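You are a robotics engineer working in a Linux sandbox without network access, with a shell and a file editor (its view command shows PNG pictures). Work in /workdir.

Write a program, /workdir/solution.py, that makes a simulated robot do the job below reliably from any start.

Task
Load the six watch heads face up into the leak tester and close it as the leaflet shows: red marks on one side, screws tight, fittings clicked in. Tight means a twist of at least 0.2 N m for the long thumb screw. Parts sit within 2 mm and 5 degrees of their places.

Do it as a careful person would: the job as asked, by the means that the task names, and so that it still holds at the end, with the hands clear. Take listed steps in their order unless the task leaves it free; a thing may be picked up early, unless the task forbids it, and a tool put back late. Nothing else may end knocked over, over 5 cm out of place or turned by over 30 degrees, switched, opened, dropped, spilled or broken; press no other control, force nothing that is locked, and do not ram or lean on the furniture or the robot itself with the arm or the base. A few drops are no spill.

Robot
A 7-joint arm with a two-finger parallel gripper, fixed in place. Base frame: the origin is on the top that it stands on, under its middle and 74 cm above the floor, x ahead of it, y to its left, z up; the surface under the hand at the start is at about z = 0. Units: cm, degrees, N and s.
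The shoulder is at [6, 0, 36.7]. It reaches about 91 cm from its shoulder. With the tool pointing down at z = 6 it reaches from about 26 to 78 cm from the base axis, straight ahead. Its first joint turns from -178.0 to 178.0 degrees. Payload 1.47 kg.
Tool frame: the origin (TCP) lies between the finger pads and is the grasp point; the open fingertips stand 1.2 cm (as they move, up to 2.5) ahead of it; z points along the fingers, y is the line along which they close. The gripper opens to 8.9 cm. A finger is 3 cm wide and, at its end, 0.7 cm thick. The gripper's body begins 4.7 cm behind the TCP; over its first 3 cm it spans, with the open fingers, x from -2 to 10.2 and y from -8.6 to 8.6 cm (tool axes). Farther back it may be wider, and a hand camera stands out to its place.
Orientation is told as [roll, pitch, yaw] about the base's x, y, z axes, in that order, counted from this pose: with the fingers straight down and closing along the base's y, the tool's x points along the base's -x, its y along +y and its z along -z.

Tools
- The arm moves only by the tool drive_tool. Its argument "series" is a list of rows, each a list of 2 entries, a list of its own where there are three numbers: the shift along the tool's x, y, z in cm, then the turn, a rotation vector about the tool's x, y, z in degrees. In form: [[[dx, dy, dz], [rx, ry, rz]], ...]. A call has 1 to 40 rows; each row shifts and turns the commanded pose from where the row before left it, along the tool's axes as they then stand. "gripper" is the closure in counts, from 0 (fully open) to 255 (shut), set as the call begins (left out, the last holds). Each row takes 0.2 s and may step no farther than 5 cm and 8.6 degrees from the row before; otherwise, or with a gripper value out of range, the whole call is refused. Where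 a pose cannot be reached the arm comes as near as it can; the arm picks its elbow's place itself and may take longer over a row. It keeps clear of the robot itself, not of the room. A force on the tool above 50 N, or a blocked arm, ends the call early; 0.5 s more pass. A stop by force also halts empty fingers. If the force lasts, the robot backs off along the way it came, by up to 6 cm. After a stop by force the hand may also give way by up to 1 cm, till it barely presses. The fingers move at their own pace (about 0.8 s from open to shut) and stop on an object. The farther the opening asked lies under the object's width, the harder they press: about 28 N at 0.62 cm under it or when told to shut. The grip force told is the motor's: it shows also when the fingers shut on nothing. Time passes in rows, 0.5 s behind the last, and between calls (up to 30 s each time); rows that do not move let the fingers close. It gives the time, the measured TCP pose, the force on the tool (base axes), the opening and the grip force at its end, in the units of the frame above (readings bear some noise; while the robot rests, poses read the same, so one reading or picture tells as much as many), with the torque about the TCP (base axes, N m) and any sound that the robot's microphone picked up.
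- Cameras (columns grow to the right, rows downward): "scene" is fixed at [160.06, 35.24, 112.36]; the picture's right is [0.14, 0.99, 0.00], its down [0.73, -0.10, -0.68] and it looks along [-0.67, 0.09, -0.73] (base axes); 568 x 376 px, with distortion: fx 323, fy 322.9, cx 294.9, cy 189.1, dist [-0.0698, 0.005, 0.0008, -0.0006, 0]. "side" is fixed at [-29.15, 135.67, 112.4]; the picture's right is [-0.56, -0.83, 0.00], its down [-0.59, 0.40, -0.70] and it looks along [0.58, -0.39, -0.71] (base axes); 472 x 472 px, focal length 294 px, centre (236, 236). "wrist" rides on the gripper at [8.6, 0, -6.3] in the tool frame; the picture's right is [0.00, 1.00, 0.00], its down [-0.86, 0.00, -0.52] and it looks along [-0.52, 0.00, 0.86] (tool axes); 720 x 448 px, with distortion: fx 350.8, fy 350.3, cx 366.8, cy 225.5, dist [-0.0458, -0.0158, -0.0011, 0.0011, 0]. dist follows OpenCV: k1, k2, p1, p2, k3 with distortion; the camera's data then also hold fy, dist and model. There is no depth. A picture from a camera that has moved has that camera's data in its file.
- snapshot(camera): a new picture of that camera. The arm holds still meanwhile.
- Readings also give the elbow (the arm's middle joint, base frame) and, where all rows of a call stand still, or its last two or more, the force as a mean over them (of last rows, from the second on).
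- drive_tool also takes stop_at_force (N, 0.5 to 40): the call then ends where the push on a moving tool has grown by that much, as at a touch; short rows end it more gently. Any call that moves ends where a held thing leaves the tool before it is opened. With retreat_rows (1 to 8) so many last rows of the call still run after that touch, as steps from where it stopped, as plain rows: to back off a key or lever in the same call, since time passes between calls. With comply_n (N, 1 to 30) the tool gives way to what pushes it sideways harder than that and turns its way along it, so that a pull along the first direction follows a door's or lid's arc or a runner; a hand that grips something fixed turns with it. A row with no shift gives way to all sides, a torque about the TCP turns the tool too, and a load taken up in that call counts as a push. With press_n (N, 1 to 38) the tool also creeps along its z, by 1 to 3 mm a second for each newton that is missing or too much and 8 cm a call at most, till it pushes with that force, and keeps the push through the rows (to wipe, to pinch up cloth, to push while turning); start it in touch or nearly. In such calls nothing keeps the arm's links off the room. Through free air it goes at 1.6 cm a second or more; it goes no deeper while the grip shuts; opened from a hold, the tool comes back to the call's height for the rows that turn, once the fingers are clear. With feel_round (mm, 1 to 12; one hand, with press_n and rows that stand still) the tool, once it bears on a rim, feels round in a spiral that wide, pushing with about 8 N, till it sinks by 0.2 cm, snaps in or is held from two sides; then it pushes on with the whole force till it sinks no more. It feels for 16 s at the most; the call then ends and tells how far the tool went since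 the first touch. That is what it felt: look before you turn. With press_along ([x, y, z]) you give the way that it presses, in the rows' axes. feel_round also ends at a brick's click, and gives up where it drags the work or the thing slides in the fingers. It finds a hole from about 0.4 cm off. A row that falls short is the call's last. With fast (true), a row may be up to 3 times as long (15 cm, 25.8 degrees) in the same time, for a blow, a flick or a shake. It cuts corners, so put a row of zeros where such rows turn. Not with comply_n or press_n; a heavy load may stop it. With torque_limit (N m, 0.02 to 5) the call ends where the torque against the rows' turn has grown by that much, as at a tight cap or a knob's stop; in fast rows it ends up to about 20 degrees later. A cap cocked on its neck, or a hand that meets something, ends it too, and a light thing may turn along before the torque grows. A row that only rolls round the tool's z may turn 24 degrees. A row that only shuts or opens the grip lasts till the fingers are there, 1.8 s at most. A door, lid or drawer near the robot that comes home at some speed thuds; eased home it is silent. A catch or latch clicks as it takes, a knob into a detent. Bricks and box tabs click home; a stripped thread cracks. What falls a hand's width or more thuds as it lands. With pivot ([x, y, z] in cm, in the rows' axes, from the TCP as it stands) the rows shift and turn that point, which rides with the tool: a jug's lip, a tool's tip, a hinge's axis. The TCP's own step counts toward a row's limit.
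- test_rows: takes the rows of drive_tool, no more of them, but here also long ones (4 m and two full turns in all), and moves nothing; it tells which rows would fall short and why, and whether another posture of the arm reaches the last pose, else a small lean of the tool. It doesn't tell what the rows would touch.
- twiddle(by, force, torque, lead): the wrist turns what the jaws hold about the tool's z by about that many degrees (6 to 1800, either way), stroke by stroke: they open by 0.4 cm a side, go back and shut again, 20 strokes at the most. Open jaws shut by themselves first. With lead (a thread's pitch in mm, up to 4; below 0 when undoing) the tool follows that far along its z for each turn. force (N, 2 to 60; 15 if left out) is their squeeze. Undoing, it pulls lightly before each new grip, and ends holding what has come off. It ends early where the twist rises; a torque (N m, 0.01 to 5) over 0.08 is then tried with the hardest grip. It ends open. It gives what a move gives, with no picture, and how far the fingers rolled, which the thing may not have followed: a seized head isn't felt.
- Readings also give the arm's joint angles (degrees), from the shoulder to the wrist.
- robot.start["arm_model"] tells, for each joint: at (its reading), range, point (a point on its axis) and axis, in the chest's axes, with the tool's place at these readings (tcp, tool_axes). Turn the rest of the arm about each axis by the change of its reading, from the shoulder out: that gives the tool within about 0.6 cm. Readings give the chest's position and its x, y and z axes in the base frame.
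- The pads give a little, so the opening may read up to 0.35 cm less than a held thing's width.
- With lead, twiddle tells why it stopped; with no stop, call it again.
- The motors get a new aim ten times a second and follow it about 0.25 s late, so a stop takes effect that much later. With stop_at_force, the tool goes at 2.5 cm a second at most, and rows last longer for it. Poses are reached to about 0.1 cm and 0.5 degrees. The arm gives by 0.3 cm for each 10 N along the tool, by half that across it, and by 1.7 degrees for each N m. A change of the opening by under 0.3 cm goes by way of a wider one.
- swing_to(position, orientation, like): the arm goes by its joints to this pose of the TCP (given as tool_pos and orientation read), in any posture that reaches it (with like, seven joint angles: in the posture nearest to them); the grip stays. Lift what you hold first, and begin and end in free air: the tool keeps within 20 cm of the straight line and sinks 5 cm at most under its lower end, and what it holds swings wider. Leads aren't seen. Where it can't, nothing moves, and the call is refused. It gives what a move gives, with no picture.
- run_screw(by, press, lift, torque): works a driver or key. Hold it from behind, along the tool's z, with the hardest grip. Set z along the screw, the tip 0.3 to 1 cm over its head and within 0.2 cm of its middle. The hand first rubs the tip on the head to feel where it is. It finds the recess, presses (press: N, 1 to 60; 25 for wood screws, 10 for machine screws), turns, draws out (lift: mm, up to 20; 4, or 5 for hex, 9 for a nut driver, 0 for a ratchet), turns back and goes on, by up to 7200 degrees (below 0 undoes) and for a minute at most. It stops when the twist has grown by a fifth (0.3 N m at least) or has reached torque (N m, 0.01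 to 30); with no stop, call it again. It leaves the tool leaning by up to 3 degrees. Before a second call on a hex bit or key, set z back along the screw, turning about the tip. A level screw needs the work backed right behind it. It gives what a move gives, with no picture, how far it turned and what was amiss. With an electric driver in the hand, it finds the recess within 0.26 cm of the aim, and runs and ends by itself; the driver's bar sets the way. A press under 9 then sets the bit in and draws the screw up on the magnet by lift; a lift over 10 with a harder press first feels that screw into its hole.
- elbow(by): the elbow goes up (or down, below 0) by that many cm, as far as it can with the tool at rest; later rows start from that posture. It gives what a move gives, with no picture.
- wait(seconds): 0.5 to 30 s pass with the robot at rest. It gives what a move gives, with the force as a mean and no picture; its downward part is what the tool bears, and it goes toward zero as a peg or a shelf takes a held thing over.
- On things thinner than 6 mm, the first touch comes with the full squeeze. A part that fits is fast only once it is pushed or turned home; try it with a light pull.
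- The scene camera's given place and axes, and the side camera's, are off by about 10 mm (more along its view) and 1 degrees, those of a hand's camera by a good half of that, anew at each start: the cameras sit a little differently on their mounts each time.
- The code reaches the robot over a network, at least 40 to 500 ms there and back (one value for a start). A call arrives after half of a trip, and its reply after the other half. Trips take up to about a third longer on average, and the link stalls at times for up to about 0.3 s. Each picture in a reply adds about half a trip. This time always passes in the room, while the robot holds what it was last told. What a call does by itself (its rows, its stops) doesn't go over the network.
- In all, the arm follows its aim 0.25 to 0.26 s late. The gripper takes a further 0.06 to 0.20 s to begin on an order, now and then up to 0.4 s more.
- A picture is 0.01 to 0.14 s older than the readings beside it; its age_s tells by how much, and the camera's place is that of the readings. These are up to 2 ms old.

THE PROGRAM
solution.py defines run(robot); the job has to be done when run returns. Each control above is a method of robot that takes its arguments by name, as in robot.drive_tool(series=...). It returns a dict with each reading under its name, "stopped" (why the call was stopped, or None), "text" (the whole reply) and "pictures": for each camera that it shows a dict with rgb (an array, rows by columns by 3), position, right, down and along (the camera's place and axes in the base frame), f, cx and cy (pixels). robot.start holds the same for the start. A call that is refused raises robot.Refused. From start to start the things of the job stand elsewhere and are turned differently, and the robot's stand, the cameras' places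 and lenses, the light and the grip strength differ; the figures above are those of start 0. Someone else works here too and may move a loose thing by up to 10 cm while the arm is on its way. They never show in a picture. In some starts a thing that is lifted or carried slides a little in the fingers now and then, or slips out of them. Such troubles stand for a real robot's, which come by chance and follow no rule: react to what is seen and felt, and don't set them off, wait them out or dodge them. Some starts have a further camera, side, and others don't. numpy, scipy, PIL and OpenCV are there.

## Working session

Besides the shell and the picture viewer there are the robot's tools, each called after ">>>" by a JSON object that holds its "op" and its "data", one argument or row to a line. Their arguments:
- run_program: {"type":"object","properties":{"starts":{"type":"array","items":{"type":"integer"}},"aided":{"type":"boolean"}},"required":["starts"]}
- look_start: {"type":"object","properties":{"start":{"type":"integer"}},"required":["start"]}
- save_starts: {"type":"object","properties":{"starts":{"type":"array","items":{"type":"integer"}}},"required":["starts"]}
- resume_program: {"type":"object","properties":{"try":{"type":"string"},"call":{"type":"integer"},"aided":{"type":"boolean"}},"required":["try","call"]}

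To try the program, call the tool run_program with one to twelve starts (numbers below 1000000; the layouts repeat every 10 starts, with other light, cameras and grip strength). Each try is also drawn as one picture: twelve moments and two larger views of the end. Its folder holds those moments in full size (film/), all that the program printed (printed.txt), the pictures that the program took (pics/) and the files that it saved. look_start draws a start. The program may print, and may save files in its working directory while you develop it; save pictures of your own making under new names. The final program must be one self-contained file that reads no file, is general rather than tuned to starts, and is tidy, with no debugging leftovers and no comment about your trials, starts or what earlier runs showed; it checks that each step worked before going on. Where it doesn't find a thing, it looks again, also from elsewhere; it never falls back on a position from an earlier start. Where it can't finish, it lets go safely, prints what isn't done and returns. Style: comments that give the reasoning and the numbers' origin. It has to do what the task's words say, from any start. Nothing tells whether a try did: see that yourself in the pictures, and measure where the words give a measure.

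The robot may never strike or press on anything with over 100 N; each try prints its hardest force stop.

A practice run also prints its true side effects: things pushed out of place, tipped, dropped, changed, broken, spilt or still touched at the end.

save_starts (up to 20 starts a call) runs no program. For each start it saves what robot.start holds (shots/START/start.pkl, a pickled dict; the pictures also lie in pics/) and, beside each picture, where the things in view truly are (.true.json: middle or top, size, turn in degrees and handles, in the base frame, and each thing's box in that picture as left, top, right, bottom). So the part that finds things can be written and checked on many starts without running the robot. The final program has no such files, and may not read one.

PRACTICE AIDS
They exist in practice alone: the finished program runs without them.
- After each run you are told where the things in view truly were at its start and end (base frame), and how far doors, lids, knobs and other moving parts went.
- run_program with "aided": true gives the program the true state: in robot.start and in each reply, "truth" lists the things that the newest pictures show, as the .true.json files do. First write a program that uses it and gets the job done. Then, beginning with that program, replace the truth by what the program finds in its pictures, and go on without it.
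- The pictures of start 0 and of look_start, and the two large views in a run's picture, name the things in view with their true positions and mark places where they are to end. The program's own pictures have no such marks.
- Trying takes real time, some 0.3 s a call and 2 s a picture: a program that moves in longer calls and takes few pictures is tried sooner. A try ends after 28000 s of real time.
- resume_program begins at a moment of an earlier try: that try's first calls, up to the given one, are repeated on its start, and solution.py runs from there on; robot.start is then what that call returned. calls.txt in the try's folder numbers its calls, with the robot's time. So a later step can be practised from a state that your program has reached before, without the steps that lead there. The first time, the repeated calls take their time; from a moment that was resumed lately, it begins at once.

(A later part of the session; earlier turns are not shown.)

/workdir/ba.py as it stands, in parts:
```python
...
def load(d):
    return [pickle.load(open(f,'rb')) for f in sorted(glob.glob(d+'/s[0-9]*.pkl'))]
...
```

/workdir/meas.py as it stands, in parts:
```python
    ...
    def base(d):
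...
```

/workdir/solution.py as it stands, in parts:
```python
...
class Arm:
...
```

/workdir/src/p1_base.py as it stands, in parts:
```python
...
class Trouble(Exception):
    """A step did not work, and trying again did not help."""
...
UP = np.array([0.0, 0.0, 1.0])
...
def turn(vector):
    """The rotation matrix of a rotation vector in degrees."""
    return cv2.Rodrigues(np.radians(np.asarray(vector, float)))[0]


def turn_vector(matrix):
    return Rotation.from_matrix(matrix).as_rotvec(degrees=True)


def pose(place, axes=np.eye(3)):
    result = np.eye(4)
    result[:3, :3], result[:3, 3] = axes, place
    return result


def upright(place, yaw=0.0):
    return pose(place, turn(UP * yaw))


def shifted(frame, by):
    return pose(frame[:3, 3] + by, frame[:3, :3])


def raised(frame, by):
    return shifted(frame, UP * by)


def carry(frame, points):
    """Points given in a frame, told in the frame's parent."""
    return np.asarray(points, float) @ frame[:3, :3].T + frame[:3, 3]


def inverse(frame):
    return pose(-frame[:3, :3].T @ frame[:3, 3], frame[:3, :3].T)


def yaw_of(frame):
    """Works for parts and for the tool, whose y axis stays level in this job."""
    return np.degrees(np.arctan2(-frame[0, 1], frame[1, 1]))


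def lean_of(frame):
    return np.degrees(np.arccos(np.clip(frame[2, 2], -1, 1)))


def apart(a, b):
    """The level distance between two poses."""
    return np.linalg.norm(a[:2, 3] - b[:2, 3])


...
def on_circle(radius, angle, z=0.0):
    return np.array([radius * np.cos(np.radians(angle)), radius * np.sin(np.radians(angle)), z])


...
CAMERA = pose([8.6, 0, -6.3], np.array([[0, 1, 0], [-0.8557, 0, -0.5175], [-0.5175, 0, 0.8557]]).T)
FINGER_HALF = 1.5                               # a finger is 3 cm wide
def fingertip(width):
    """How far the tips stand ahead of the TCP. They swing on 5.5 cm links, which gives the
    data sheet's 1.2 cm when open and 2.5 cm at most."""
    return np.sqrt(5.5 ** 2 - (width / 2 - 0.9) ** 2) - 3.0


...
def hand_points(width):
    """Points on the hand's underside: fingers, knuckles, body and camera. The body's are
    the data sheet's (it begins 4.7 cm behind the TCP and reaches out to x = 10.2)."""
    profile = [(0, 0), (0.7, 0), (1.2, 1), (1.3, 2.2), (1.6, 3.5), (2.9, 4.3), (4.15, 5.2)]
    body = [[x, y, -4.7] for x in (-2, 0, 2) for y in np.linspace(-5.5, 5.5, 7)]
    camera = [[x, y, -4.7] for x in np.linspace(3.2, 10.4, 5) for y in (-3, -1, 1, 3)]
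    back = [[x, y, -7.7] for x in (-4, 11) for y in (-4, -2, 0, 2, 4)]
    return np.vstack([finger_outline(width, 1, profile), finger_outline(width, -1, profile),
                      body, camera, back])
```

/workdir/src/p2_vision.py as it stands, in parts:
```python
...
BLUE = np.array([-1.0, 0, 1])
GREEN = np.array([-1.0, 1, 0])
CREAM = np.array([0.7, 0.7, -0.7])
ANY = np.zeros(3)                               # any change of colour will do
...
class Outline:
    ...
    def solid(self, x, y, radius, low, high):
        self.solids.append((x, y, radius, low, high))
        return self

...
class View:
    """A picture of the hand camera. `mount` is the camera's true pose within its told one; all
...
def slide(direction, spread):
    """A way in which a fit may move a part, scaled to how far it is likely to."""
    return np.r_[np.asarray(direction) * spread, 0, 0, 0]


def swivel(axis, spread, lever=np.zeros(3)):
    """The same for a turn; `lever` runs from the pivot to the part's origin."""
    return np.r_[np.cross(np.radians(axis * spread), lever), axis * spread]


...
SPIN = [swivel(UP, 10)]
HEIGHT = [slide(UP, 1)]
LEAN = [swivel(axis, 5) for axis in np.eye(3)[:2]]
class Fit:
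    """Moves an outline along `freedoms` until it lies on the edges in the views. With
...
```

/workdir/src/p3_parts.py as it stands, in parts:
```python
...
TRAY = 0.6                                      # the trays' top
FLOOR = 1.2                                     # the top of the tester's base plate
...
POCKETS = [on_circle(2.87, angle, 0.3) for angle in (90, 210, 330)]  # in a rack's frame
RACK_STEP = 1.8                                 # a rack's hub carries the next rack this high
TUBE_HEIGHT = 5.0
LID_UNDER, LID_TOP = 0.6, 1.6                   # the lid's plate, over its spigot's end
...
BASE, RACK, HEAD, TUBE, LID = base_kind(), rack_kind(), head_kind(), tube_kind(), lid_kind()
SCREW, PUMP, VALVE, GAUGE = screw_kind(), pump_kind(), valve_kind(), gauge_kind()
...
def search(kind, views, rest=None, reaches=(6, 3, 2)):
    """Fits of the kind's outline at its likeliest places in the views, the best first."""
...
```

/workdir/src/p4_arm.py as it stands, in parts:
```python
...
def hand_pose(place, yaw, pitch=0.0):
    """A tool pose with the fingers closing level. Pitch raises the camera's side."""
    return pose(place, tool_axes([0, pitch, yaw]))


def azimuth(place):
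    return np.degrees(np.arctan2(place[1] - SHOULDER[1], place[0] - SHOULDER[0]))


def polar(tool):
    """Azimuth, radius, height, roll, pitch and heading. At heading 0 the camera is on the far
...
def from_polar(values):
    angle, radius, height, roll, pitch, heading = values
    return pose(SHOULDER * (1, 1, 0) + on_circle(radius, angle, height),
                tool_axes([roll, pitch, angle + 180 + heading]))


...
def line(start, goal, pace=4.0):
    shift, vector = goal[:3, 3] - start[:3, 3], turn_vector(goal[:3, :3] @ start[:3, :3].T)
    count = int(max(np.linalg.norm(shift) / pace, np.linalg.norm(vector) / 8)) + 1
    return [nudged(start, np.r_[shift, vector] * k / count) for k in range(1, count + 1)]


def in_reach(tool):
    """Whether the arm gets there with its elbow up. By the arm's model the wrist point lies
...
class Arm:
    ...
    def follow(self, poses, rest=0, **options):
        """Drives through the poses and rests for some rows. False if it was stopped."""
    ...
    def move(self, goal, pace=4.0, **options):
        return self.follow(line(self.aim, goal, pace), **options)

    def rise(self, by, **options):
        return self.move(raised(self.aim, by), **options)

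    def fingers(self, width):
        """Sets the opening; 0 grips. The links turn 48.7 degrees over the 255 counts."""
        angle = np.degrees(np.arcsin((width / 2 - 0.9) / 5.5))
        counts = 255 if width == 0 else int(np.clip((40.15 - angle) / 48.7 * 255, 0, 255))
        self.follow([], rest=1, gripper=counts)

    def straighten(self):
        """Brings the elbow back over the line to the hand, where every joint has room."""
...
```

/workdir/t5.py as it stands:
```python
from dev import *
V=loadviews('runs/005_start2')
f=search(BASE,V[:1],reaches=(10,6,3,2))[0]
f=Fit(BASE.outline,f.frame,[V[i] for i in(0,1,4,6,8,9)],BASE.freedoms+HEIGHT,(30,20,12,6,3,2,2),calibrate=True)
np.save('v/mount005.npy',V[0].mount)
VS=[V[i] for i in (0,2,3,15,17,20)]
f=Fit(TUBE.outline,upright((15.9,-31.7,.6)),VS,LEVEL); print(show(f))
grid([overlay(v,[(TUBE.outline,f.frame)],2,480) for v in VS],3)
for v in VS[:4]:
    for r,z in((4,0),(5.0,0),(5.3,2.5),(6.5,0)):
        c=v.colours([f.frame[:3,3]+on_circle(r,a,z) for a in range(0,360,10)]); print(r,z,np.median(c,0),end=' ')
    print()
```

View /workdir/v/m.png

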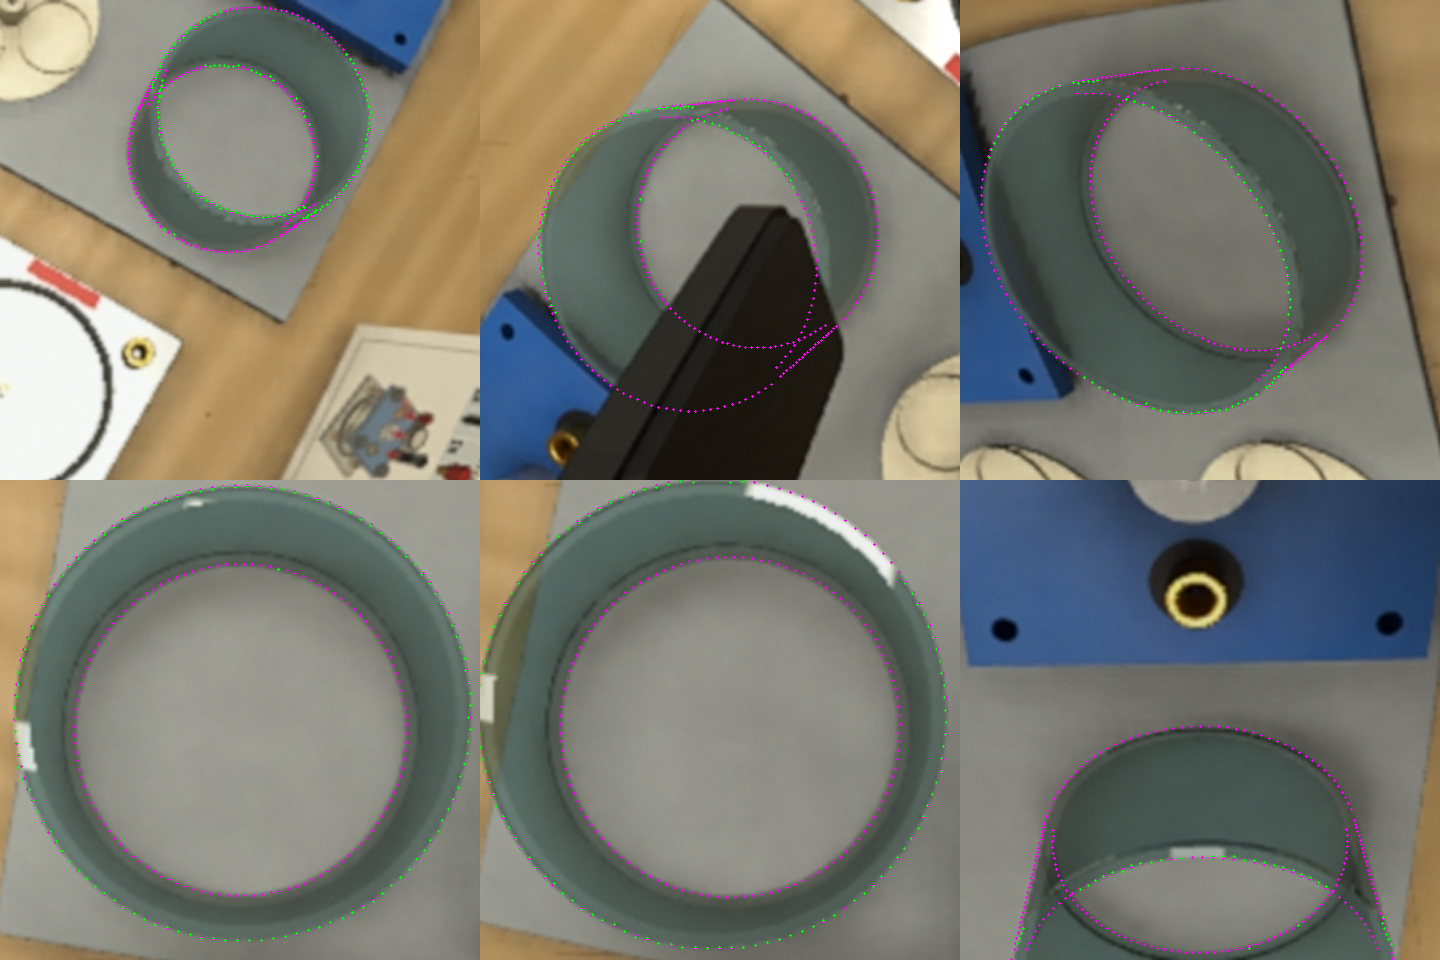

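```bash
cd /workdir; python3 - <<'E'
p='/workdir/src/p2_vision.py'
s=open(p).read()
s=s.replace("GREEN = np.array([-1.0, 1, 0])\n","SMOKY = np.array([-1.2, 0.8, -0.15])            # greener and darker\n")
open(p,'w').write(s)
p='/workdir/src/p3_parts.py'
s=open(p).read()
s=s.replace("GREEN","SMOKY")
open(p,'w').write(s)
p='/workdir/src/p1_base.py'
s=open(p).read()
s=s.replace("for y in np.linspace(-5.5, 5.5, 7)]","for y in np.linspace(-5.5, 5.5, 9)]")
s=s.replace("for x in np.linspace(3.2, 10.4, 5) for y in (-3, -1, 1, 3)]","for x in np.linspace(3.2, 10.4, 7) for y in np.linspace(-3, 3, 5)]")
open(p,'w').write(s)
E
cat > src/p5_bench.py <<'E'
# ----------------------------------------------------------------------------------------
# The bench: what stands where, and how the hand gets about
# ----------------------------------------------------------------------------------------

OPEN = 8.8
SURE = 0.55                                     # true fits match 0.7 and more, false ones 0.45


class Part:
    def __init__(self, kind, frame):
        self.kind, self.frame = kind, frame
        self.fitted = False                     # it sits in the tester

    def solids(self, frame=None):
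        """Rows of (x, y, radius, low, top) in the base frame."""
        frame = self.frame if frame is None else frame
        return [(*carry(frame, (x, y, 0))[:2], radius, frame[2, 3], frame[2, 3] + top)
                for x, y, radius, top in self.kind.solids]


def gaps(points, solids):
    """For each point, about how far it is from the nearest solid."""
    x, y, radius, _, top = np.array(solids).T
    sideways = np.hypot(points[:, :1] - x, points[:, 1:2] - y) - radius
    return np.maximum(sideways, points[:, 2:] - top).min(axis=1)


def view_pose(target, distance, heading, pitch):
    """The tool pose that has the target in the middle of the picture."""
    tool = hand_pose(target, azimuth(target) + 180 + heading, pitch)
    return shifted(tool, target - carry(tool @ CAMERA, (0, 0, distance)))


class Bench:
    def __init__(self, robot):
        self.arm = Arm(robot)
        self.mount = np.eye(4)
        self.base = None
        self.parts = []
        self.stands = []                        # solids that stay when their part is gone
        self.held = None                        # the part in the hand
        self.in_hand = None                     # its frame in the tool's

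    def solids(self, without=None):
        """All that the hand must keep off: trays, holders, parts and the leaflet's stand,
        which is 42 cm long and 27 cm high and begins 18 cm to the base's +y side."""
        leaflet = [(*carry(self.base.frame, (x, 27, 0))[:2], 9, 0, 27) for x in range(-18, 19, 6)]
        return [(0, 0, 500, 0, TRAY)] + leaflet + self.stands + self.blockers(without)

    def blockers(self, without=None):
        return [solid for part in [self.base] + self.parts
                if part is not without and part is not self.held for solid in part.solids()]

    def travel(self, goal):
        """Goes up, over and down to the goal, as low as leaves 1.5 cm to spare: a part that
        slips then has the least way to fall."""
        arm = self.arm
        points = hand_points(arm.width)
        if self.held:
            reach = max(solid[2] for solid in self.held.kind.solids)
            foot = [on_circle(r, a) for r in (reach / 2, reach) for a in range(0, 360, 15)]
            points = np.vstack([points, carry(self.in_hand, foot)])
        solids = self.solids()
        for height in np.arange(min(arm.aim[2, 3], goal[2, 3]), 40, 1.0):
            first, last = [raised(end, max(height - end[2, 3], 0)) for end in (arm.aim, goal)]
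            way = [first] + arc(first, last, 1.5)
            if all(gaps(carry(tool, points), solids).min() > 1.5 for tool in way):
                break
        way = line(arm.aim, first) + arc(first, last) + line(last, goal)
        return arm.follow(way, rest=1, stop_at_force=None) if False else arm.follow(way, rest=1)

    def look(self):
        picture = self.arm.robot.snapshot(camera="wrist")["pictures"]["wrist"]
        return View(picture, self.arm.width, self.mount)

    def look_from(self, tool):
        self.travel(tool)
        return self.look()

    def find_base(self):
        """Looks straight down from 36 cm, well over the leaflet, turning farther and farther
        from where the hand began."""
        arm = self.arm
        arm.rise(max(36 - arm.aim[2, 3], 0), gripper=0)
        first = azimuth(arm.aim[:3, 3])
        for offset in (0, 20, -20, 45, -45, 70, -70):
            arm.follow(arc(arm.aim, from_polar([first + offset, 44, 36, 0, 25, 0])), rest=1)
            arm.straighten()
            view = self.look()
            for fit in search(BASE, [view], reaches=(10, 6, 3, 2))[:1]:
                if fit.match > 0.3 and self.calibrate(fit.frame, view):
                    return
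        raise Trouble("the tester's base is nowhere to be seen")

    def calibrate(self, frame, first_view):
        """Fits the camera's mount and the base together. The mount is off by up to 1.2 cm, and
        only views that differ in heading and pitch tell that from an error in the place."""
        self.base = Part(BASE, frame)
        centre = frame[:3, 3] + UP * FLOOR
        views = [first_view] + [
            self.look_from(view_pose(centre, *where))
            for where in ((25, 60, 20), (24, 125, 0), (22, 0, 0), (24, -125, 0), (22, -60, 10))]
        fit = Fit(BASE.outline, frame, views, BASE.freedoms + HEIGHT, (30, 20, 12, 6, 3, 2, 2),
                  calibrate=True)
        self.base.frame = fit.frame
        if fit.match < 0.7:
            self.mount[:] = np.eye(4)
        return fit.match >= 0.7

    def overview(self, x, y, heading):
        """A picture from above of a place given in the base's frame."""
        target = carry(self.base.frame, (x, y, 0))
        options = [view_pose(target, 33, heading, pitch) for pitch in (20, 30, 10, 40, 0, 50, -10)]
        return [self.look_from(tool) for tool in options if in_reach(tool)][:1]

    def survey(self):
        """Finds the parts in the trays, which lie at the base's two ends."""
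        self.stands = [(0, 0, 500, 0, 9)]       # nothing in the trays is higher than this
        views = []
        for x in (25, -25):
            target = carry(self.base.frame, (x, -2, 0))
            for heading in (35, -35):
                options = [view_pose(target, 33, heading, p) for p in (20, 30, 10, 40, 0, 50, -10)]
                views.append(self.look_from(next(filter(in_reach, options))))
        self.stands = []
        for kind in (RACK, HEAD, TUBE, LID, SCREW, PUMP, VALVE, GAUGE):
            fits = [fit for fit in search(kind, views) if fit.match > SURE][:kind.number]
            self.parts += [Part(kind, fit.frame) for fit in fits]
            if kind is SCREW:
                self.stands += [(*fit.frame[:2, 3], 0.8, 0, 6.8) for fit in fits]


E
cat > src/p6_job.py <<'E'
# ----------------------------------------------------------------------------------------
# The job
# ----------------------------------------------------------------------------------------

class Grip:
    """How a kind of part is held. width: between the pads. low: the fingers' lowest corner over
    the part's foot. play: how much wider the fingers open. offset: the held wall's distance
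    from the part's middle."""

    def __init__(self, width, low, play, offset=0.0):
        self.width, self.low, self.play, self.offset = width, low, play, offset

    def tool(self, frame, yaw, pitch, side=1):
        """The tool's pose on a part. A pitched finger holds the part close to its low corner,
        so that little of its depth is lost."""
        edge = -np.clip(pitch / 12, -1, 1) * 1.0
        height = self.low + (FINGER_HALF - abs(edge)) * np.sin(np.radians(abs(pitch)))
        tool = hand_pose(frame[:3, 3] + UP * height, yaw, pitch)
        return tool @ pose([-edge, side * self.offset, -fingertip(self.width)])


GRIPS = {RACK: Grip(1.6, 0.68, 1.2), HEAD: Grip(3.85, 0.33, 0.8), TUBE: Grip(0.55, 3.6, 1.2, 5.32),
         LID: Grip(3.2, 1.8, 1.2), SCREW: Grip(2.55, 6.0, 1.2), PUMP: Grip(2.36, 6.0, 1.2),
         VALVE: Grip(1.72, 1.6, 1.2), GAUGE: Grip(4.2, 1.9, 1.2)}


class Job(Bench):
    def crowding(self, tool, part):
        """A cost for having the open hand there; infinite if it touches or cannot get there."""
        if not (in_reach(tool) and in_reach(raised(tool, 3))):
            return np.inf
        grip = GRIPS[part.kind]
        room = gaps(carry(tool, hand_points(grip.width + grip.play)), self.solids(part))
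        _, _, _, _, pitch, heading = polar(tool)
        if room.min() < 0.02:
            return np.inf
        return np.sum(np.clip(1 - room / 1.2, 0, 1) ** 2) + abs(pitch) / 4 + (heading / 90) ** 2

    def placing(self, part, in_hand, goal):
        """The best (cost, tool pose) that puts the part on the goal, or on a turn of it that
        looks the same."""
        tools = [goal @ upright((0, 0, 0), yaw) @ inverse(in_hand)
                 for yaw in range(0, 360, part.kind.period or 10)]
        return min(((self.crowding(tool, part), tool) for tool in tools), key=lambda pair: pair[0])

    def plan(self, part, goal):
        """The grasp that is best for taking the part and for putting it on the goal."""
        grip, options = GRIPS[part.kind], []
        for pitch in (0, -10, 10, -15, 20, -20, 25, 30, 35, 40):
            grasps = [grip.tool(part.frame, yaw, pitch, side) for yaw in range(0, 360, 10)
                      for side in ((1, -1) if grip.offset else (1,))]
            if part.kind is LID:                # its sockets stand on the boss's -x and +x
                grasps = [tool for tool in grasps if abs(tool[:3, 1] @ part.frame[:3, 0]) < 0.5]
            costs = [self.crowding(tool, part) for tool in grasps]
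            for k in np.argsort(costs)[:12 if part.kind.period else 2]:
                if costs[k] < np.inf:
                    cost, _ = self.placing(part, inverse(grasps[k]) @ part.frame, goal)
                    options.append((costs[k] + cost, grasps[k]))
        cost, grasp = min(options, key=lambda pair: pair[0], default=(np.inf, None))
        if cost == np.inf:
            raise Trouble(f"there is no way to hold the {part.kind.name}")
        return grasp

    def hover(self, tool, height):
        """The pose over this one from which to look, leaning as needed to stay in reach."""
        over = raised(tool, height)
        options = [over @ pose((0, 0, 0), turn((0, extra, 0))) for extra in (0, 5, -5, 10, -10)]
        return next(filter(in_reach, options), over)

    def take(self, part, goal):
        arm, grip = self.arm, GRIPS[part.kind]
        grasp = self.plan(part, goal)
        in_hand = inverse(grasp) @ part.frame
        view = self.look_from(self.hover(grasp, 6))
        fit = Fit(part.kind.outline, part.frame, [view], part.kind.freedoms,
                  blockers=self.blockers(part))
        note("spot", part.kind.name, fit, fit.frame[:3, 3] - part.frame[:3, 3])
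        part.frame = fit.frame
        grasp = part.frame @ inverse(in_hand)
        arm.fingers(grip.width + grip.play)
        arm.move(raised(grasp, 2.5))
        arm.move(grasp, 0.5, stop_at_force=6)
        arm.fingers(0)
        self.held, self.in_hand = part, inverse(arm.tool) @ part.frame
        self.in_hand[1, 3] = in_hand[1, 3]
        note("in hand", self.in_hand[:3, 3] - in_hand[:3, 3], arm.width)

    def see_in_hand(self, view):
        part = self.held
        frame = view.tool @ self.in_hand
        across = view.tool[:3, 1]
        pivot = carry(view.tool, (0, 0, fingertip(view.width) - 0.6))
        freedoms = [slide(np.cross(across, UP), 0.3), slide(UP, 0.3), slide(across, 0.05),
                    swivel(across, 3, frame[:3, 3] - pivot)]
        fit = Fit(part.kind.outline, frame, [view], freedoms + SPIN * bool(part.kind.period))
        change = inverse(frame) @ fit.frame
        note("held", fit, change[:3, 3], turn_vector(change[:3, :3]))
        return fit

    def bring(self, goal, height=2.5):
        arm, part = self.arm, self.held
        arm.rise(7 if part.kind is SCREW else 2.5, pace=1.0)
        _, tool = self.placing(part, self.in_hand, goal)
        goal = tool @ self.in_hand
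        view = self.look_from(raised(tool, height))
        fit = self.see_in_hand(view)
        return goal

    def let_go(self, frame):
        arm, part = self.arm, self.held
        grip = GRIPS[part.kind]
        arm.fingers(grip.width + grip.play)
        part.frame, part.fitted, self.held = frame, True, None
        arm.rise(2.5, pace=1.0)
        arm.rise(4, gripper=0, rest=2)
        view = self.look()
        fit = Fit(part.kind.outline, frame, [view], part.kind.freedoms + HEIGHT + LEAN)
        change = inverse(frame) @ fit.frame
        note("placed", fit, change[:3, 3], turn_vector(change[:3, :3]))

    def put(self, kind, place):
        arm = self.arm
        goal = self.base.frame @ pose(place)
        part = min((p for p in self.parts if p.kind is kind and not p.fitted),
                   key=lambda p: apart(p.frame, goal))
        self.take(part, goal)
        goal = self.bring(goal)
        tool = goal @ inverse(self.in_hand)
        arm.move(raised(tool, 1.0), 1.0)
        arm.move(raised(tool, -0.4), 0.1, stop_at_force=5)
        note("down", (inverse(goal) @ arm.tool @ self.in_hand)[:3, 3], arm.force)
        self.let_go(goal)

    def steps(self):
        steps = [(self.find_base,), (self.survey,)]
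        for level in (FLOOR, FLOOR + RACK_STEP):
            steps.append((self.put, RACK, UP * level))
            steps += [(self.put, HEAD, pocket + UP * level) for pocket in POCKETS]
        steps.append((self.put, TUBE, UP * FLOOR))
        steps.append((self.put, LID, UP * (FLOOR + TUBE_HEIGHT - LID_UNDER)))
        return steps
E
cat > src/devtail.py <<'E'


# ---- dev ----
import pickle, base64, traceback, time
np.set_printoptions(suppress=True, precision=2, linewidth=200)
KINDS = {k.name: k for k in (BASE, RACK, HEAD, TUBE, LID, SCREW, PUMP, VALVE, GAUGE)}
def note(*a):
    def f(x):
        if isinstance(x, Fit): return f'<{x.frame[:3,3]} y{yaw_of(x.frame):.1f} l{lean_of(x.frame):.1f} m{x.match:.2f} n{x.count}>'
        if isinstance(x, float): return f'{x:.2f}'
        return str(x)
    LOG.append('# ' + ' '.join(map(f, a)))
LOG = []
class Proxy:
    def __init__(s, r, n=0): s.r = r; s.start = r.start; s.Refused = r.Refused; s.n = n; s.w = r.start.get('grip_width'); s.last = r.start
    def __getattr__(s, name):
        def call(**k):
            rep = getattr(s.r, name)(**k); s.n += 1
            kk = {a: (len(b) if a == 'series' else b) for a, b in k.items()}
            if name == 'snapshot':
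                pickle.dump(dict(pic=rep['pictures'][k['camera']], w=s.w), open(f's{s.n:04d}.pkl', 'wb'))
                LOG.append(f'{s.n} snap')
            elif 'tool_pos' in rep:
                s.w = rep['grip_width']; s.last = rep
                extra = [l for l in rep['text'].split('\n') if not l.startswith(('time', 'tool_pos', 'orientation', 'ft_force', 'wrist_torque', 'grip_width', 'finger_force', 'joint angles', 'elbow', 'chest'))]
                LOG.append(f"{s.n} {name[:5]} {kk} t{rep['time']:.0f} p{rep['tool_pos']} o{rep['orientation']} F{rep['ft_force']} T{rep['wrist_torque']} w{rep['grip_width']} q{[round(x) for x in rep['joint angles']]} {' | '.join(extra)}".replace("'", '').replace(', ', ','))
            else: LOG.append(f"{s.n} {name} {rep['text']}")
            return rep
        return call
def dump(job, k):
    def plain(v):
        if isinstance(v, Part): return ('PART', id(v), {**v.__dict__, 'kind': v.kind.name})
        if isinstance(v, list): return [plain(x) for x in v]
        return v
    st = {a: plain(v) for a, v in job.__dict__.items() if a != 'arm'}
    pickle.dump(dict(st=st, aim=job.arm.aim, k=k, n=job.arm.robot.n, last={a: b for a, b in job.arm.robot.last.items() if a not in ('pictures', 'truth')}), open(f'state{k:02d}.pkl', 'wb'))
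def restore(job, S):
    seen = {}
    def live(v):
        if isinstance(v, tuple) and v and isinstance(v[0], str) and v[0] == 'PART':
            if v[1] not in seen:
                p = Part.__new__(Part); p.__dict__.update(v[2]); p.kind = KINDS[v[2]['kind']]; seen[v[1]] = p
            return seen[v[1]]
        if isinstance(v, list): return [live(x) for x in v]
        return v
    for a, v in S['st'].items(): setattr(job, a, live(v))
    job.arm.aim = S['aim']
def run(robot):
    S = pickle.loads(base64.b64decode(STATE)) if STATE else None
    if S: robot.start.update({a: b for a, b in S['last'].items() if a not in robot.start})
    job = Job(Proxy(robot, S['n'] if S else 0))
    if S: restore(job, S)
    try:
        steps = job.steps()
        for k in range(S['k'] if S else 0, min(len(steps), STOP)):
            dump(job, k)
            note('=== STEP', k, steps[k][0].__name__, getattr(steps[k][1], 'name', '') if len(steps[k]) > 1 else '', 'call', job.arm.robot.n)
            steps[k][0](*steps[k][1:])
            if k == 1: note('mount', job.mount[:3, 3], turn_vector(job.mount[:3, :3]), 'base', job.base.frame[:3, 3], yaw_of(job.base.frame), [(p.kind.name[-5:], p.frame[:2, 3].round(1).tolist()) for p in job.parts])
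        dump(job, min(len(steps), STOP))
        experiment(job)
    except Exception:
        LOG.append(traceback.format_exc()); print(traceback.format_exc()[-600:])
    finally:
        open('log.txt', 'w').write('\n'.join(LOG) + '\n')
def experiment(job): pass
E
cat > build.py <<'E'
"""build.py [final] [stop=K] [state=runs/X/stateKK.pkl] [exp=file.py]"""
import sys,glob,base64,pickle
a=dict(x.split('=') if '=' in x else (x,1) for x in sys.argv[1:])
s=''.join(open(f).read() for f in sorted(glob.glob('/workdir/src/p[0-9]*.py')))
if 'final' in a:
    import re
    s=re.sub(r'\n *note\(.*\)(?=\n)','',s)
else:
    s+=open('/workdir/src/devtail.py').read()
    st=''
    if 'state' in a:
        b=open(a['state'],'rb').read(); st=base64.b64encode(b).decode(); print('resume at call',pickle.loads(b)['n'])
    s+=f"STATE={st!r}\nSTOP={a.get('stop',99)}\n"
    if 'exp' in a: s+=open(a['exp']).read()
compile(s,'solution.py','exec')
open('/workdir/solution.py','w').write(s)
E
sed -i 's/return arm.follow(way, rest=1, stop_at_force=None) if False else arm.follow(way, rest=1)/return arm.follow(way, rest=1)/' src/p5_bench.py
python3 - <<'E'
p='/workdir/src/p5_bench.py'
s=open(p).read()
i=s.index('    def overview'); j=s.index('    def survey')
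open(p,'w').write(s[:i]+s[j:])
E
sed -i "s#^exec(.*#exec(''.join(open(f).read() for f in sorted(glob.glob('/workdir/src/p[0-9]*.py'))))\ndef note(*a): pass#" dev.py
python3 t5.py | head -1; python3 build.py stop=4
```

```text
[ 15.83  -31.747   0.6  ] yaw -0.00 lean 0.00 match 0.79 n 1392
```

>>> {"op": "run_program", "data": {
  "starts": [2],
  "aided": true
}}

```text
start 2: the program ran to its end; ended at 112 s after 51 calls; force stops 0; side effects: none; picture: runs/008_start2/film.png
truly, at the start (base frame, cm): round watch rack middle [0.7, -46.5, 1.8], turned 1.0 degrees; round watch rack middle [15.1, -46.3, 1.8], turned 1.0 degrees; clear chamber tube middle [15.9, -31.7, 3.1], turned 1.0 degrees; blue chamber lid middle [0.3, -31.9, 2.2], turned 1.0 degrees; sealed watch head middle [51.8, -50.7, 1.5], turned 68.0 degrees; sealed watch head middle [59.3, -51.1, 1.5], turned 91.0 degrees; sealed watch head middle [66.7, -51.4, 1.5], turned 114.0 degrees; sealed watch head middle [52.1, -43.8, 1.5], turned 137.0 degrees; sealed watch head middle [59.5, -44.1, 1.5], turned 160.0 degrees; sealed watch head middle [67.0, -44.4, 1.5], turned -177.0 degrees; long thumb screw middle [51.8, -29.0, 4.4], turned -2.0 degrees; long thumb screw middle [57.4, -29.3, 4.4], turned -2.0 degrees; long thumb screw middle [63.0, -29.5, 4.4], turned -2.0 degrees; long thumb screw middle [68.6, -29.7, 4.4], turned -2.0 degrees; pressure gauge middle [59.9, -36.4, 2.4], turned -2.0 degrees; red bleed valve middle [52.4, -36.1, 2.3], turned -2.0 degrees
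truly, at the end (base frame, cm): round watch rack middle [0.7, -46.5, 1.8], turned 1.0 degrees; round watch rack middle [34.0, -36.0, 2.4], turned 0.0 degrees; clear chamber tube middle [15.9, -31.7, 3.1], turned 1.0 degrees; blue chamber lid middle [0.3, -31.9, 2.2], turned 1.0 degrees; sealed watch head middle [51.8, -50.7, 1.5], turned 68.0 degrees; sealed watch head middle [59.3, -51.1, 1.5], turned 91.0 degrees; sealed watch head middle [66.7, -51.4, 1.5], turned 114.0 degrees; sealed watch head middle [34.0, -33.2, 2.0], turned 116.0 degrees; sealed watch head middle [59.5, -44.1, 1.5], turned 160.0 degrees; sealed watch head middle [67.0, -44.4, 1.5], turned -177.0 degrees; long thumb screw middle [51.8, -29.0, 4.4], turned -2.0 degrees; long thumb screw middle [57.4, -29.3, 4.4], turned -2.0 degrees; long thumb screw middle [63.0, -29.5, 4.4], turned -2.0 degrees; long thumb screw middle [68.6, -29.7, 4.4], turned -2.0 degrees; pressure gauge middle [59.9, -36.4, 2.4], turned -2.0 degrees; red bleed valve middle [52.4, -36.1, 2.3], turned -2.0 degrees
```

```bash
cd /workdir; cut -c1-260 runs/008_start2/log.txt | grep -v snap | tail -42; tail -3 runs/008_start2/calls.txt | cut -c1-200
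```

```text
# === STEP 1 survey  call 13
14 drive {series: 17} t33 p[59.38,-37.81,23.45] o[0.0,20.1,179.3] F[0.9,-0.7,-0.3] T[0.01,-0.02,0.0] w8.89 q[-27,31,-13,96,29,41,-57] mean force: [0.29,0.14,0.01] | joints allow a turn about the tools z of: [250.0,-170.0]
16 drive {series: 12} t37 p[59.14,-38.49,23.56] o[0.1,19.8,109.5] F[0.3,-0.1,-0.6] T[-0.01,-0.03,0.02] w8.89 q[2,39,-43,95,20,40,26] mean force: [-0.02,0.35,-0.63] | joints allow a turn about the tools z of: [170.0,-230.0]
18 drive {series: 19} t42 p[9.22,-38.2,23.69] o[0.1,19.8,129.5] F[0.0,0.4,0.3] T[-0.05,0.01,0.03] w8.89 q[-40,-27,-54,156,-19,26,-27] mean force: [-0.66,0.37,0.06] | joints allow a turn about the tools z of: [240.0,-180.0]
20 drive {series: 12} t46 p[8.73,-38.45,23.63] o[-0.2,20.0,59.4] F[-0.6,0.0,0.0] T[-0.02,-0.01,0.02] w8.89 q[-72,-17,-11,155,-33,29,64] mean force: [-0.04,0.08,0.23] | joints allow a turn about the tools z of: [180.0,-260.0]
# mount [-0.06  0.39  1.17] [-0.06 -0.14  0.01] base [ 33.96 -36.02   0.06] -0.07 [(' rack', [0.6, -46.5]), (' rack', [15.1, -46.3]), (' head', [67.0, -44.4]), (' head', [66.7, -51.4]), (' head', [59.2, -51.1]), (' head', [59.5, -44.1]), (' head', [52.0, -43.8
# === STEP 2 put watch rack call 21
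22 drive {series: 10} t62 p[15.0,-46.37,9.65] o[-0.1,-0.2,110.0] F[0.0,-0.1,-1.2] T[-0.03,-0.03,-0.02] w8.89 q[-69,25,-9,128,8,28,-15] mean force: [0.43,-0.38,-0.21] | joints allow a turn about the tools z of: [230.0,-210.0]
# spot watch rack <[ 15.05 -46.33   0.6 ] y0.8 l0.0 m0.90 n204> [-0.  0.  0.]
24 drive {series: 1,gripper: 182} t64 p[15.0,-46.37,9.67] o[-0.1,-0.2,109.9] F[0.4,-1.1,0.3] T[0.01,-0.04,-0.02] w2.45 q[-69,25,-9,128,8,28,-15] mean force: [0.09,-0.26,0.21] | joints allow a turn about the tools z of: [230.0,-210.0]
25 drive {series: 1} t65 p[15.05,-46.45,6.19] o[-0.1,-0.1,109.9] F[-0.5,-0.3,0.8] T[0.01,0.02,-0.01] w2.45 q[-70,30,-8,127,10,24,-16] joints allow a turn about the tools z of: [230.0,-210.0]
26 drive {series: 6,stop_at_force: 6} t67 p[15.08,-46.33,3.83] o[-0.1,-0.2,109.9] F[0.2,-0.2,-0.1] T[-0.01,0.02,0.0] w2.45 q[-71,34,-7,126,11,21,-17] joints allow a turn about the tools z of: [230.0,-210.0]
27 drive {series: 1,gripper: 255} t69 p[15.08,-46.33,3.81] o[0.0,-0.2,110.0] F[0.2,-1.3,0.5] T[0.0,0.01,0.0] w1.59 q[-71,34,-7,126,11,20,-17] mean force: [-0.19,-0.22,0.09] | joints allow a turn about the tools z of: [230.0,-210.0]
# in hand [0.   0.   0.03] 1.59
28 drive {series: 3} t70 p[15.03,-46.36,6.23] o[-0.1,-0.2,109.9] F[-0.3,-0.5,-0.2] T[-0.03,0.0,-0.03] w1.59 q[-70,30,-8,127,10,24,-16] joints allow a turn about the tools z of: [230.0,-210.0]
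29 drive {series: 9} t73 p[33.89,-36.02,6.95] o[-0.1,-0.2,109.3] F[0.4,-0.3,-1.2] T[-0.01,-0.01,-0.04] w1.59 q[-44,27,-7,131,9,23,12] joints allow a turn about the tools z of: [200.0,-240.0]
# held <[ 33.84 -36.07   3.82] y0.2 l0.0 m0.86 n133> [-0.02 -0.02  0.09] [ 0.02  0.01 -0.  ]
31 drive {series: 2} t75 p[33.9,-36.07,5.44] o[-0.1,-0.2,109.3] F[1.0,0.4,-1.3] T[0.01,-0.01,-0.04] w1.59 q[-45,30,-7,130,10,21,11] joints allow a turn about the tools z of: [200.0,-240.0]
32 drive {series: 15,stop_at_force: 5} t79 p[33.95,-36.03,4.4] o[0.0,-0.2,109.3] F[0.1,0.2,-0.3] T[0.06,-0.01,-0.02] w1.59 q[-45,32,-6,130,10,19,11] joints allow a turn about the tools z of: [200.0,-240.0] | stopped in row 15: the force on the tool changed by 
# down [-0.02  0.   -0.07] [ 0.1  0.2 -0.3]
33 drive {series: 1,gripper: 182} t80 p[33.95,-36.03,4.4] o[0.0,-0.2,109.3] F[-0.2,0.2,0.4] T[0.02,-0.02,0.01] w2.57 q[-45,32,-6,130,10,19,11] mean force: [-0.15,0.16,-0.14] | joints allow a turn about the tools z of: [200.0,-240.0]
34 drive {series: 3} t81 p[33.89,-35.99,6.87] o[0.0,-0.2,109.4] F[-0.8,-0.7,-0.2] T[-0.01,0.01,-0.01] w2.57 q[-44,27,-8,131,9,22,12] joints allow a turn about the tools z of: [200.0,-240.0]
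35 drive {series: 4,gripper: 0} t83 p[33.85,-36.07,10.89] o[-0.1,-0.1,108.9] F[-0.5,-0.2,0.3] T[-0.04,-0.01,0.01] w8.89 q[-42,21,-10,132,7,28,13] mean force: [-0.08,0.23,-0.03] | joints allow a turn about the tools z of: [200.0,-240.0]
# placed <[ 33.91 -36.05   1.28] y0.1 l0.2 m0.89 n204> [-0.06 -0.03  0.01] [-0.16 -0.13  0.13]
# === STEP 3 put watch head call 36
37 drive {series: 9} t88 p[51.76,-43.85,9.73] o[0.0,-0.2,139.8] F[-0.3,1.4,0.0] T[0.0,0.0,0.02] w8.89 q[-42,49,-2,84,2,47,-5] mean force: [0.2,-0.15,-0.03] | joints allow a turn about the tools z of: [200.0,-200.0]
# spot watch head <[ 52.   -43.76   1.05] y-0.0 l0.0 m0.99 n144> [ 0.02 -0.01  0.  ]
39 drive {series: 1,gripper: 131} t90 p[51.75,-43.84,9.7] o[0.0,-0.2,139.8] F[0.3,-0.2,-0.5] T[0.01,0.0,0.02] w4.29 q[-42,49,-2,84,2,47,-5] mean force: [0.32,0.07,0.06] | joints allow a turn about the tools z of: [200.0,-200.0]
40 drive {series: 1} t92 p[51.9,-43.86,6.36] o[0.0,-0.2,139.8] F[0.5,-0.5,-0.9] T[0.0,0.04,0.02] w4.29 q[-42,53,-2,83,2,44,-5] joints allow a turn about the tools z of: [200.0,-200.0]
41 drive {series: 6,stop_at_force: 6} t94 p[52.02,-43.85,3.81] o[0.0,-0.2,139.8] F[-0.3,-0.1,-0.1] T[0.03,0.03,0.01] w4.29 q[-42,56,-2,82,2,42,-5] joints allow a turn about the tools z of: [200.0,-200.0]
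42 drive {series: 1,gripper: 255} t97 p[52.04,-43.87,3.85] o[0.0,-0.1,139.8] F[0.1,0.6,2.5] T[0.02,0.0,0.0] w3.92 q[-42,56,-2,82,2,42,-5] mean force: [-0.19,0.08,0.32] | joints allow a turn about the tools z of: [200.0,-200.0]
# in hand [-0.1   0.    0.07] 3.92
43 drive {series: 3} t98 p[52.06,-43.8,6.19] o[0.0,-0.2,139.8] F[-0.2,0.1,-0.5] T[0.0,-0.03,0.02] w3.92 q[-42,53,-2,82,2,44,-5] joints allow a turn about the tools z of: [200.0,-200.0]
44 drive {series: 9} t101 p[33.96,-33.19,7.03] o[0.1,-0.5,119.4] F[0.3,0.7,-0.2] T[0.0,-0.02,0.0] w3.92 q[-42,25,-7,135,8,21,5] joints allow a turn about the tools z of: [210.0,-230.0]
# held <[ 33.88 -33.17   4.32] y-20.4 l1.5 m0.60 n125> [ 0.02 -0.04  0.08] [0.75 0.89 0.  ]
46 drive {series: 2} t103 p[34.01,-33.2,5.43] o[0.0,0.0,119.5] F[0.4,0.2,-0.6] T[-0.01,-0.02,0.03] w3.92 q[-42,27,-6,135,9,18,4] joints allow a turn about the tools z of: [210.0,-230.0]
47 drive {series: 14,stop_at_force: 5} t106 p[34.04,-33.22,4.31] o[0.0,0.0,119.5] F[0.4,-0.3,0.4] T[0.0,0.0,0.02] w3.92 q[-43,29,-6,134,10,17,3] joints allow a turn about the tools z of: [210.0,-230.0] | stopped in row 13: the force on the tool changed by as m
# down [ 0.02  0.02 -0.05] [ 0.4 -0.3  0.4]
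48 drive {series: 1,gripper: 131} t108 p[34.04,-33.21,4.31] o[0.0,0.0,119.5] F[0.4,0.3,0.4] T[0.01,0.04,0.0] w4.27 q[-43,29,-6,134,10,17,3] mean force: [0.0,0.26,0.01] | joints allow a turn about the tools z of: [210.0,-230.0]
49 drive {series: 3} t109 p[34.03,-33.25,6.8] o[0.0,0.0,119.5] F[0.8,0.4,0.5] T[0.01,0.02,0.0] w4.27 q[-42,25,-7,135,9,20,4] joints allow a turn about the tools z of: [210.0,-230.0]
50 drive {series: 3,gripper: 0} t111 p[34.04,-33.25,10.79] o[0.1,-0.4,119.4] F[0.0,-0.7,0.2] T[0.0,-0.01,0.01] w8.88 q[-40,18,-9,136,6,26,6] mean force: [0.19,0.37,0.59] | joints allow a turn about the tools z of: [210.0,-230.0]
# placed <[ 33.98 -33.23   1.64] y-20.1 l0.3 m0.95 n143> [ 0.04 -0.06  0.07] [ 0.27 -0.06  0.  ]
49 109.3 s drive_tool
50 111.3 s drive_tool
51 111.6 s snapshot
```

```bash
cd /workdir; python3 - <<'E'
import glob,json,collections
c=collections.Counter()
for f in glob.glob('shots/*/pics/*.true.json'):
    for t in json.load(open(f))['things']: c[t['name'],t['foot_top_z'][0]]+=1
print(c)
p='/workdir/src/p4_arm.py'
s=open(p).read()
i=s.index('        """Sets the opening'); j=s.index('        self.follow([], rest=1, gripper')
s=s[:i]+'''        """Sets the opening, which falls by 0.0357 cm a count from 9 cm. 0 grips."""
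        counts = 255 if width == 0 else int(np.clip((9.0 - width) / 0.0357, 0, 255))
'''+s[j:]
open(p,'w').write(s)
p='/workdir/src/p5_bench.py'
s=open(p).read()
s=s.replace("BASE.freedoms + HEIGHT, (30, 20, 12, 6, 3, 2, 2),\n                  calibrate=True)","BASE.freedoms, (30, 20, 12, 6, 3, 2, 2), calibrate=True)")
open(p,'w').write(s)
p='/workdir/src/devtail.py'
s=open(p).read()
s=s.replace("'elbow', 'chest'))]","'elbow', 'chest', 'mean force', 'joints allow'))]")
s=s.replace("{' | '.join(extra)}\".replace(\"'\", '').replace(', ', ','))","{' | '.join(extra)}\".replace(\"'\", '').replace(', ', ',').replace('series: ', 'n').replace('stop_at_force: ', 'sf').replace('gripper: ', 'g').replace('the force on the tool changed by as much as stop_at_force', 'SF'))")
open(p,'w').write(s)
E
python3 build.py stop=12
```

```text
Counter({('sealed watch head', 1.0): 360, ('long thumb screw', 0.8): 207, ('round watch rack', 0.6): 120, ('clear chamber tube', 0.6): 60, ('blue chamber lid', 0.6): 60, ('pressure gauge', 0.8): 60, ('red bleed valve', 0.8): 60, ('black hand pump', 0.8): 21, ('leak tester base', 0.0): 6, ('leak tester leaflet', 0.0): 6})
```

>>> {"op": "run_program", "data": {
  "starts": [2]
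}}

```text
start 2: the program ran to its end; ended at 326 s after 171 calls; force stops 0; side effects: none; picture: runs/009_start2/film.png
truly, at the start (base frame, cm): round watch rack middle [0.7, -46.5, 1.8], turned 1.0 degrees; round watch rack middle [15.1, -46.3, 1.8], turned 1.0 degrees; clear chamber tube middle [15.9, -31.7, 3.1], turned 1.0 degrees; blue chamber lid middle [0.3, -31.9, 2.2], turned 1.0 degrees; sealed watch head middle [51.8, -50.7, 1.5], turned 68.0 degrees; sealed watch head middle [59.3, -51.1, 1.5], turned 91.0 degrees; sealed watch head middle [66.7, -51.4, 1.5], turned 114.0 degrees; sealed watch head middle [52.1, -43.8, 1.5], turned 137.0 degrees; sealed watch head middle [59.5, -44.1, 1.5], turned 160.0 degrees; sealed watch head middle [67.0, -44.4, 1.5], turned -177.0 degrees; long thumb screw middle [51.8, -29.0, 4.4], turned -2.0 degrees; long thumb screw middle [57.4, -29.3, 4.4], turned -2.0 degrees; long thumb screw middle [63.0, -29.5, 4.4], turned -2.0 degrees; long thumb screw middle [68.6, -29.7, 4.4], turned -2.0 degrees; pressure gauge middle [59.9, -36.4, 2.4], turned -2.0 degrees; red bleed valve middle [52.4, -36.1, 2.3], turned -2.0 degrees
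truly, at the end (base frame, cm): round watch rack middle [34.0, -36.0, 4.2], turned 0.0 degrees; round watch rack middle [34.0, -36.0, 2.4], turned 0.0 degrees; clear chamber tube middle [33.9, -35.9, 3.7], turned 0.0 degrees; blue chamber lid middle [33.9, -36.0, 7.2], turned 0.0 degrees; sealed watch head middle [31.4, -37.4, 2.0], turned -2.0 degrees; sealed watch head middle [34.0, -33.1, 3.8], turned 52.0 degrees; sealed watch head middle [36.4, -37.4, 3.8], turned 123.0 degrees; sealed watch head middle [33.9, -33.2, 2.0], turned 115.0 degrees; sealed watch head middle [36.5, -37.5, 2.0], turned 169.0 degrees; sealed watch head middle [31.5, -37.3, 3.8], turned 125.0 degrees; long thumb screw middle [51.8, -29.0, 4.4], turned -2.0 degrees; long thumb screw middle [57.4, -29.3, 4.4], turned -2.0 degrees; long thumb screw middle [63.0, -29.5, 4.4], turned -2.0 degrees; long thumb screw middle [68.6, -29.7, 4.4], turned -2.0 degrees; pressure gauge middle [59.9, -36.4, 2.4], turned -2.0 degrees; black hand pump middle [67.4, -36.7, 4.8], turned -2.0 degrees
```

```bash
cd /workdir; grep '^#' runs/009_start2/log.txt | cut -c1-150 | grep -v 'in hand'; grep -m2 stopped runs/009_start2/log.txt | cut -c100-
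```

```text
# === STEP 0 find_base  call 0
# === STEP 1 survey  call 13
# mount [-0.06  0.36  1.23] [-0.08 -0.14 -0.03] base [ 33.97 -36.02   0.  ] -0.02 [(' rack', [0.7, -46.5]), (' rack', [15.1, -46.3]), (' head', [59.2,
# === STEP 2 put watch rack call 21
# spot watch rack <[ 15.05 -46.34   0.6 ] y0.8 l0.0 m0.92 n204> [ 0.   -0.02  0.  ]
# held <[ 33.88 -36.07   3.66] y0.3 l0.0 m0.84 n134> [-0.02  0.    0.02] [-0.04 -0.01  0.09]
# down [ 0.03 -0.01  0.  ] [0.3 0.1 0.6]
# placed <[ 33.93 -36.03   1.19] y0.2 l0.2 m0.89 n203> [-0.03 -0.01 -0.01] [-0.18 -0.05  0.2 ]
# === STEP 3 put watch head call 36
# spot watch head <[ 52.03 -43.76   1.05] y-0.0 l0.0 m1.00 n143> [ 0.02 -0.01  0.  ]
# held <[ 33.79 -33.1    4.18] y-20.3 l1.5 m0.63 n122> [-0.04  0.01  0.  ] [0.86 1.01 0.  ]
# down [ 0.03 -0.06  0.07] [-0.3  0.4  0.3]
# placed <[ 33.97 -33.24   1.59] y-20.0 l0.3 m0.94 n143> [ 0.03 -0.08  0.09] [-0.1  -0.32 -0.  ]
# === STEP 4 put watch head call 51
# spot watch head <[ 51.72 -50.78   1.05] y-0.0 l0.0 m1.00 n142> [-0.01 -0.03  0.  ]
# held <[ 31.34 -37.39   4.  ] y-69.9 l0.2 m0.61 n122> [-0.02 -0.01  0.05] [-0.16 -0.14 -0.  ]
# down [-0.    0.03  0.03] [ 0.2  0.3 -0.2]
# placed <[ 31.38 -37.46   1.59] y-70.0 l0.0 m0.99 n143> [-0.03 -0.09  0.09] [-0.01  0.    0.  ]
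# === STEP 5 put watch head call 66
# spot watch head <[ 59.5  -44.11   1.05] y-0.0 l0.0 m1.00 n144> [-0.01 -0.03  0.  ]
# held <[ 36.27 -37.42   4.04] y9.6 l0.3 m0.68 n128> [ 0.01 -0.03  0.03] [0.42 0.49 0.  ]
# down [-0.02 -0.02  0.04] [-0.8  0.2  1.3]
# placed <[ 36.45 -37.53   1.62] y10.0 l0.4 m0.97 n144> [-0.01 -0.07  0.12] [-0.14 -0.36 -0.  ]
# === STEP 6 put watch rack call 81
# spot watch rack <[  0.66 -46.56   0.6 ] y0.9 l0.0 m0.93 n204> [-0.01 -0.02  0.  ]
# held <[ 33.82 -36.29   5.42] y0.4 l0.0 m0.81 n132> [-0.02 -0.    0.  ] [-0.03 -0.01  0.04]
# down [-0.06 -0.03  0.02] [0.4 0.6 0.3]
# placed <[ 33.87 -36.07   3.04] y0.2 l0.2 m0.92 n203> [-0.09 -0.05  0.04] [-0.09 -0.2   0.24]
# === STEP 7 put watch head call 96
# spot watch head <[ 59.21 -51.08   1.05] y-0.0 l0.0 m0.99 n143> [-0. -0.  0.]
# held <[ 33.94 -33.28   5.8 ] y-40.0 l0.0 m0.74 n128> [ 0. -0.  0.] [-0.01 -0.01 -0.  ]
# down [ 0.02  0.05 -0.02] [-0.8  0.6  0.4]
# placed <[ 34.02 -33.17   3.11] y-40.2 l6.3 m0.87 n143> [ 0.05  0.03 -0.19] [-5.5  -3.08  0.  ]
# === STEP 8 put watch head call 111
# spot watch head <[ 67.01 -44.42   1.05] y-0.0 l0.0 m1.00 n142> [-0.   -0.02  0.  ]
# held <[ 31.43 -37.4    5.52] y-60.3 l4.8 m0.68 n128> [-0.04  0.03 -0.09] [ 4.03  3.39 -0.03]
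# down [ 0.01  0.   -0.03] [-0.2  0.4  1.4]
# placed <[ 31.55 -37.47   3.33] y-60.0 l0.3 m0.98 n142> [0.05 0.05 0.03] [ 0.24 -0.21  0.  ]
# === STEP 9 put watch head call 126
# spot watch head <[ 66.72 -51.4    1.05] y-0.0 l0.0 m0.98 n141> [ 0.01 -0.01  0.  ]
# held <[ 36.31 -37.35   5.7 ] y9.9 l1.5 m0.68 n127> [ 0.02 -0.03  0.04] [-0.92 -1.1  -0.01]
# down [ 0.03 -0.08 -0.1 ] [ 0.9 -0.4  4.1]
# placed <[ 36.43 -37.51   3.37] y10.0 l0.7 m0.93 n141> [-0.03 -0.04  0.07] [ 0.04 -0.73 -0.  ]
# === STEP 10 put chamber tube call 141
# spot chamber tube <[ 15.83 -31.72   0.6 ] y-0.0 l0.0 m0.69 n227> [-0.01  0.    0.  ]
# held <[ 33.82 -35.83   3.82] y0.1 l0.2 m0.55 n157> [-0.06  0.13 -0.05] [-0.04 -0.02 -0.  ]
# down [-0.02  0.02 -0.01] [ 1.1 -0.4  1.2]
# placed <[ 33.85 -35.92   1.14] y-0.0 l0.1 m0.52 n232> [-0.12  0.11 -0.06] [ 0.08 -0.12 -0.  ]
# === STEP 11 put lid call 156
# spot lid <[  0.24 -31.98   0.6 ] y0.8 l0.0 m0.95 n277> [-0.01 -0.05  0.  ]
# held <[ 33.82 -35.8    7.93] y0.2 l0.0 m0.82 n180> [-0.03 -0.01 -0.04] [0.06 0.14 0.  ]
# down [-0.09  0.08 -0.  ] [-0.4  0.4 -2.6]
# placed <[ 33.88 -35.98   5.59] y0.2 l0.1 m0.92 n274> [-0.09  0.04 -0.01] [-0.02  0.14  0.18]
6 q[-45,32,-6,130,10,19,12] stopped in row 13: the force on the tool changed by as much as was asked; the commanded pose now lies on the rows line,as far along as the tool got
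 q[-43,30,-6,134,10,17,3] stopped in row 13: the force on the tool changed by as much as was asked; the commanded pose now lies on the rows line,as far along as the tool got
```

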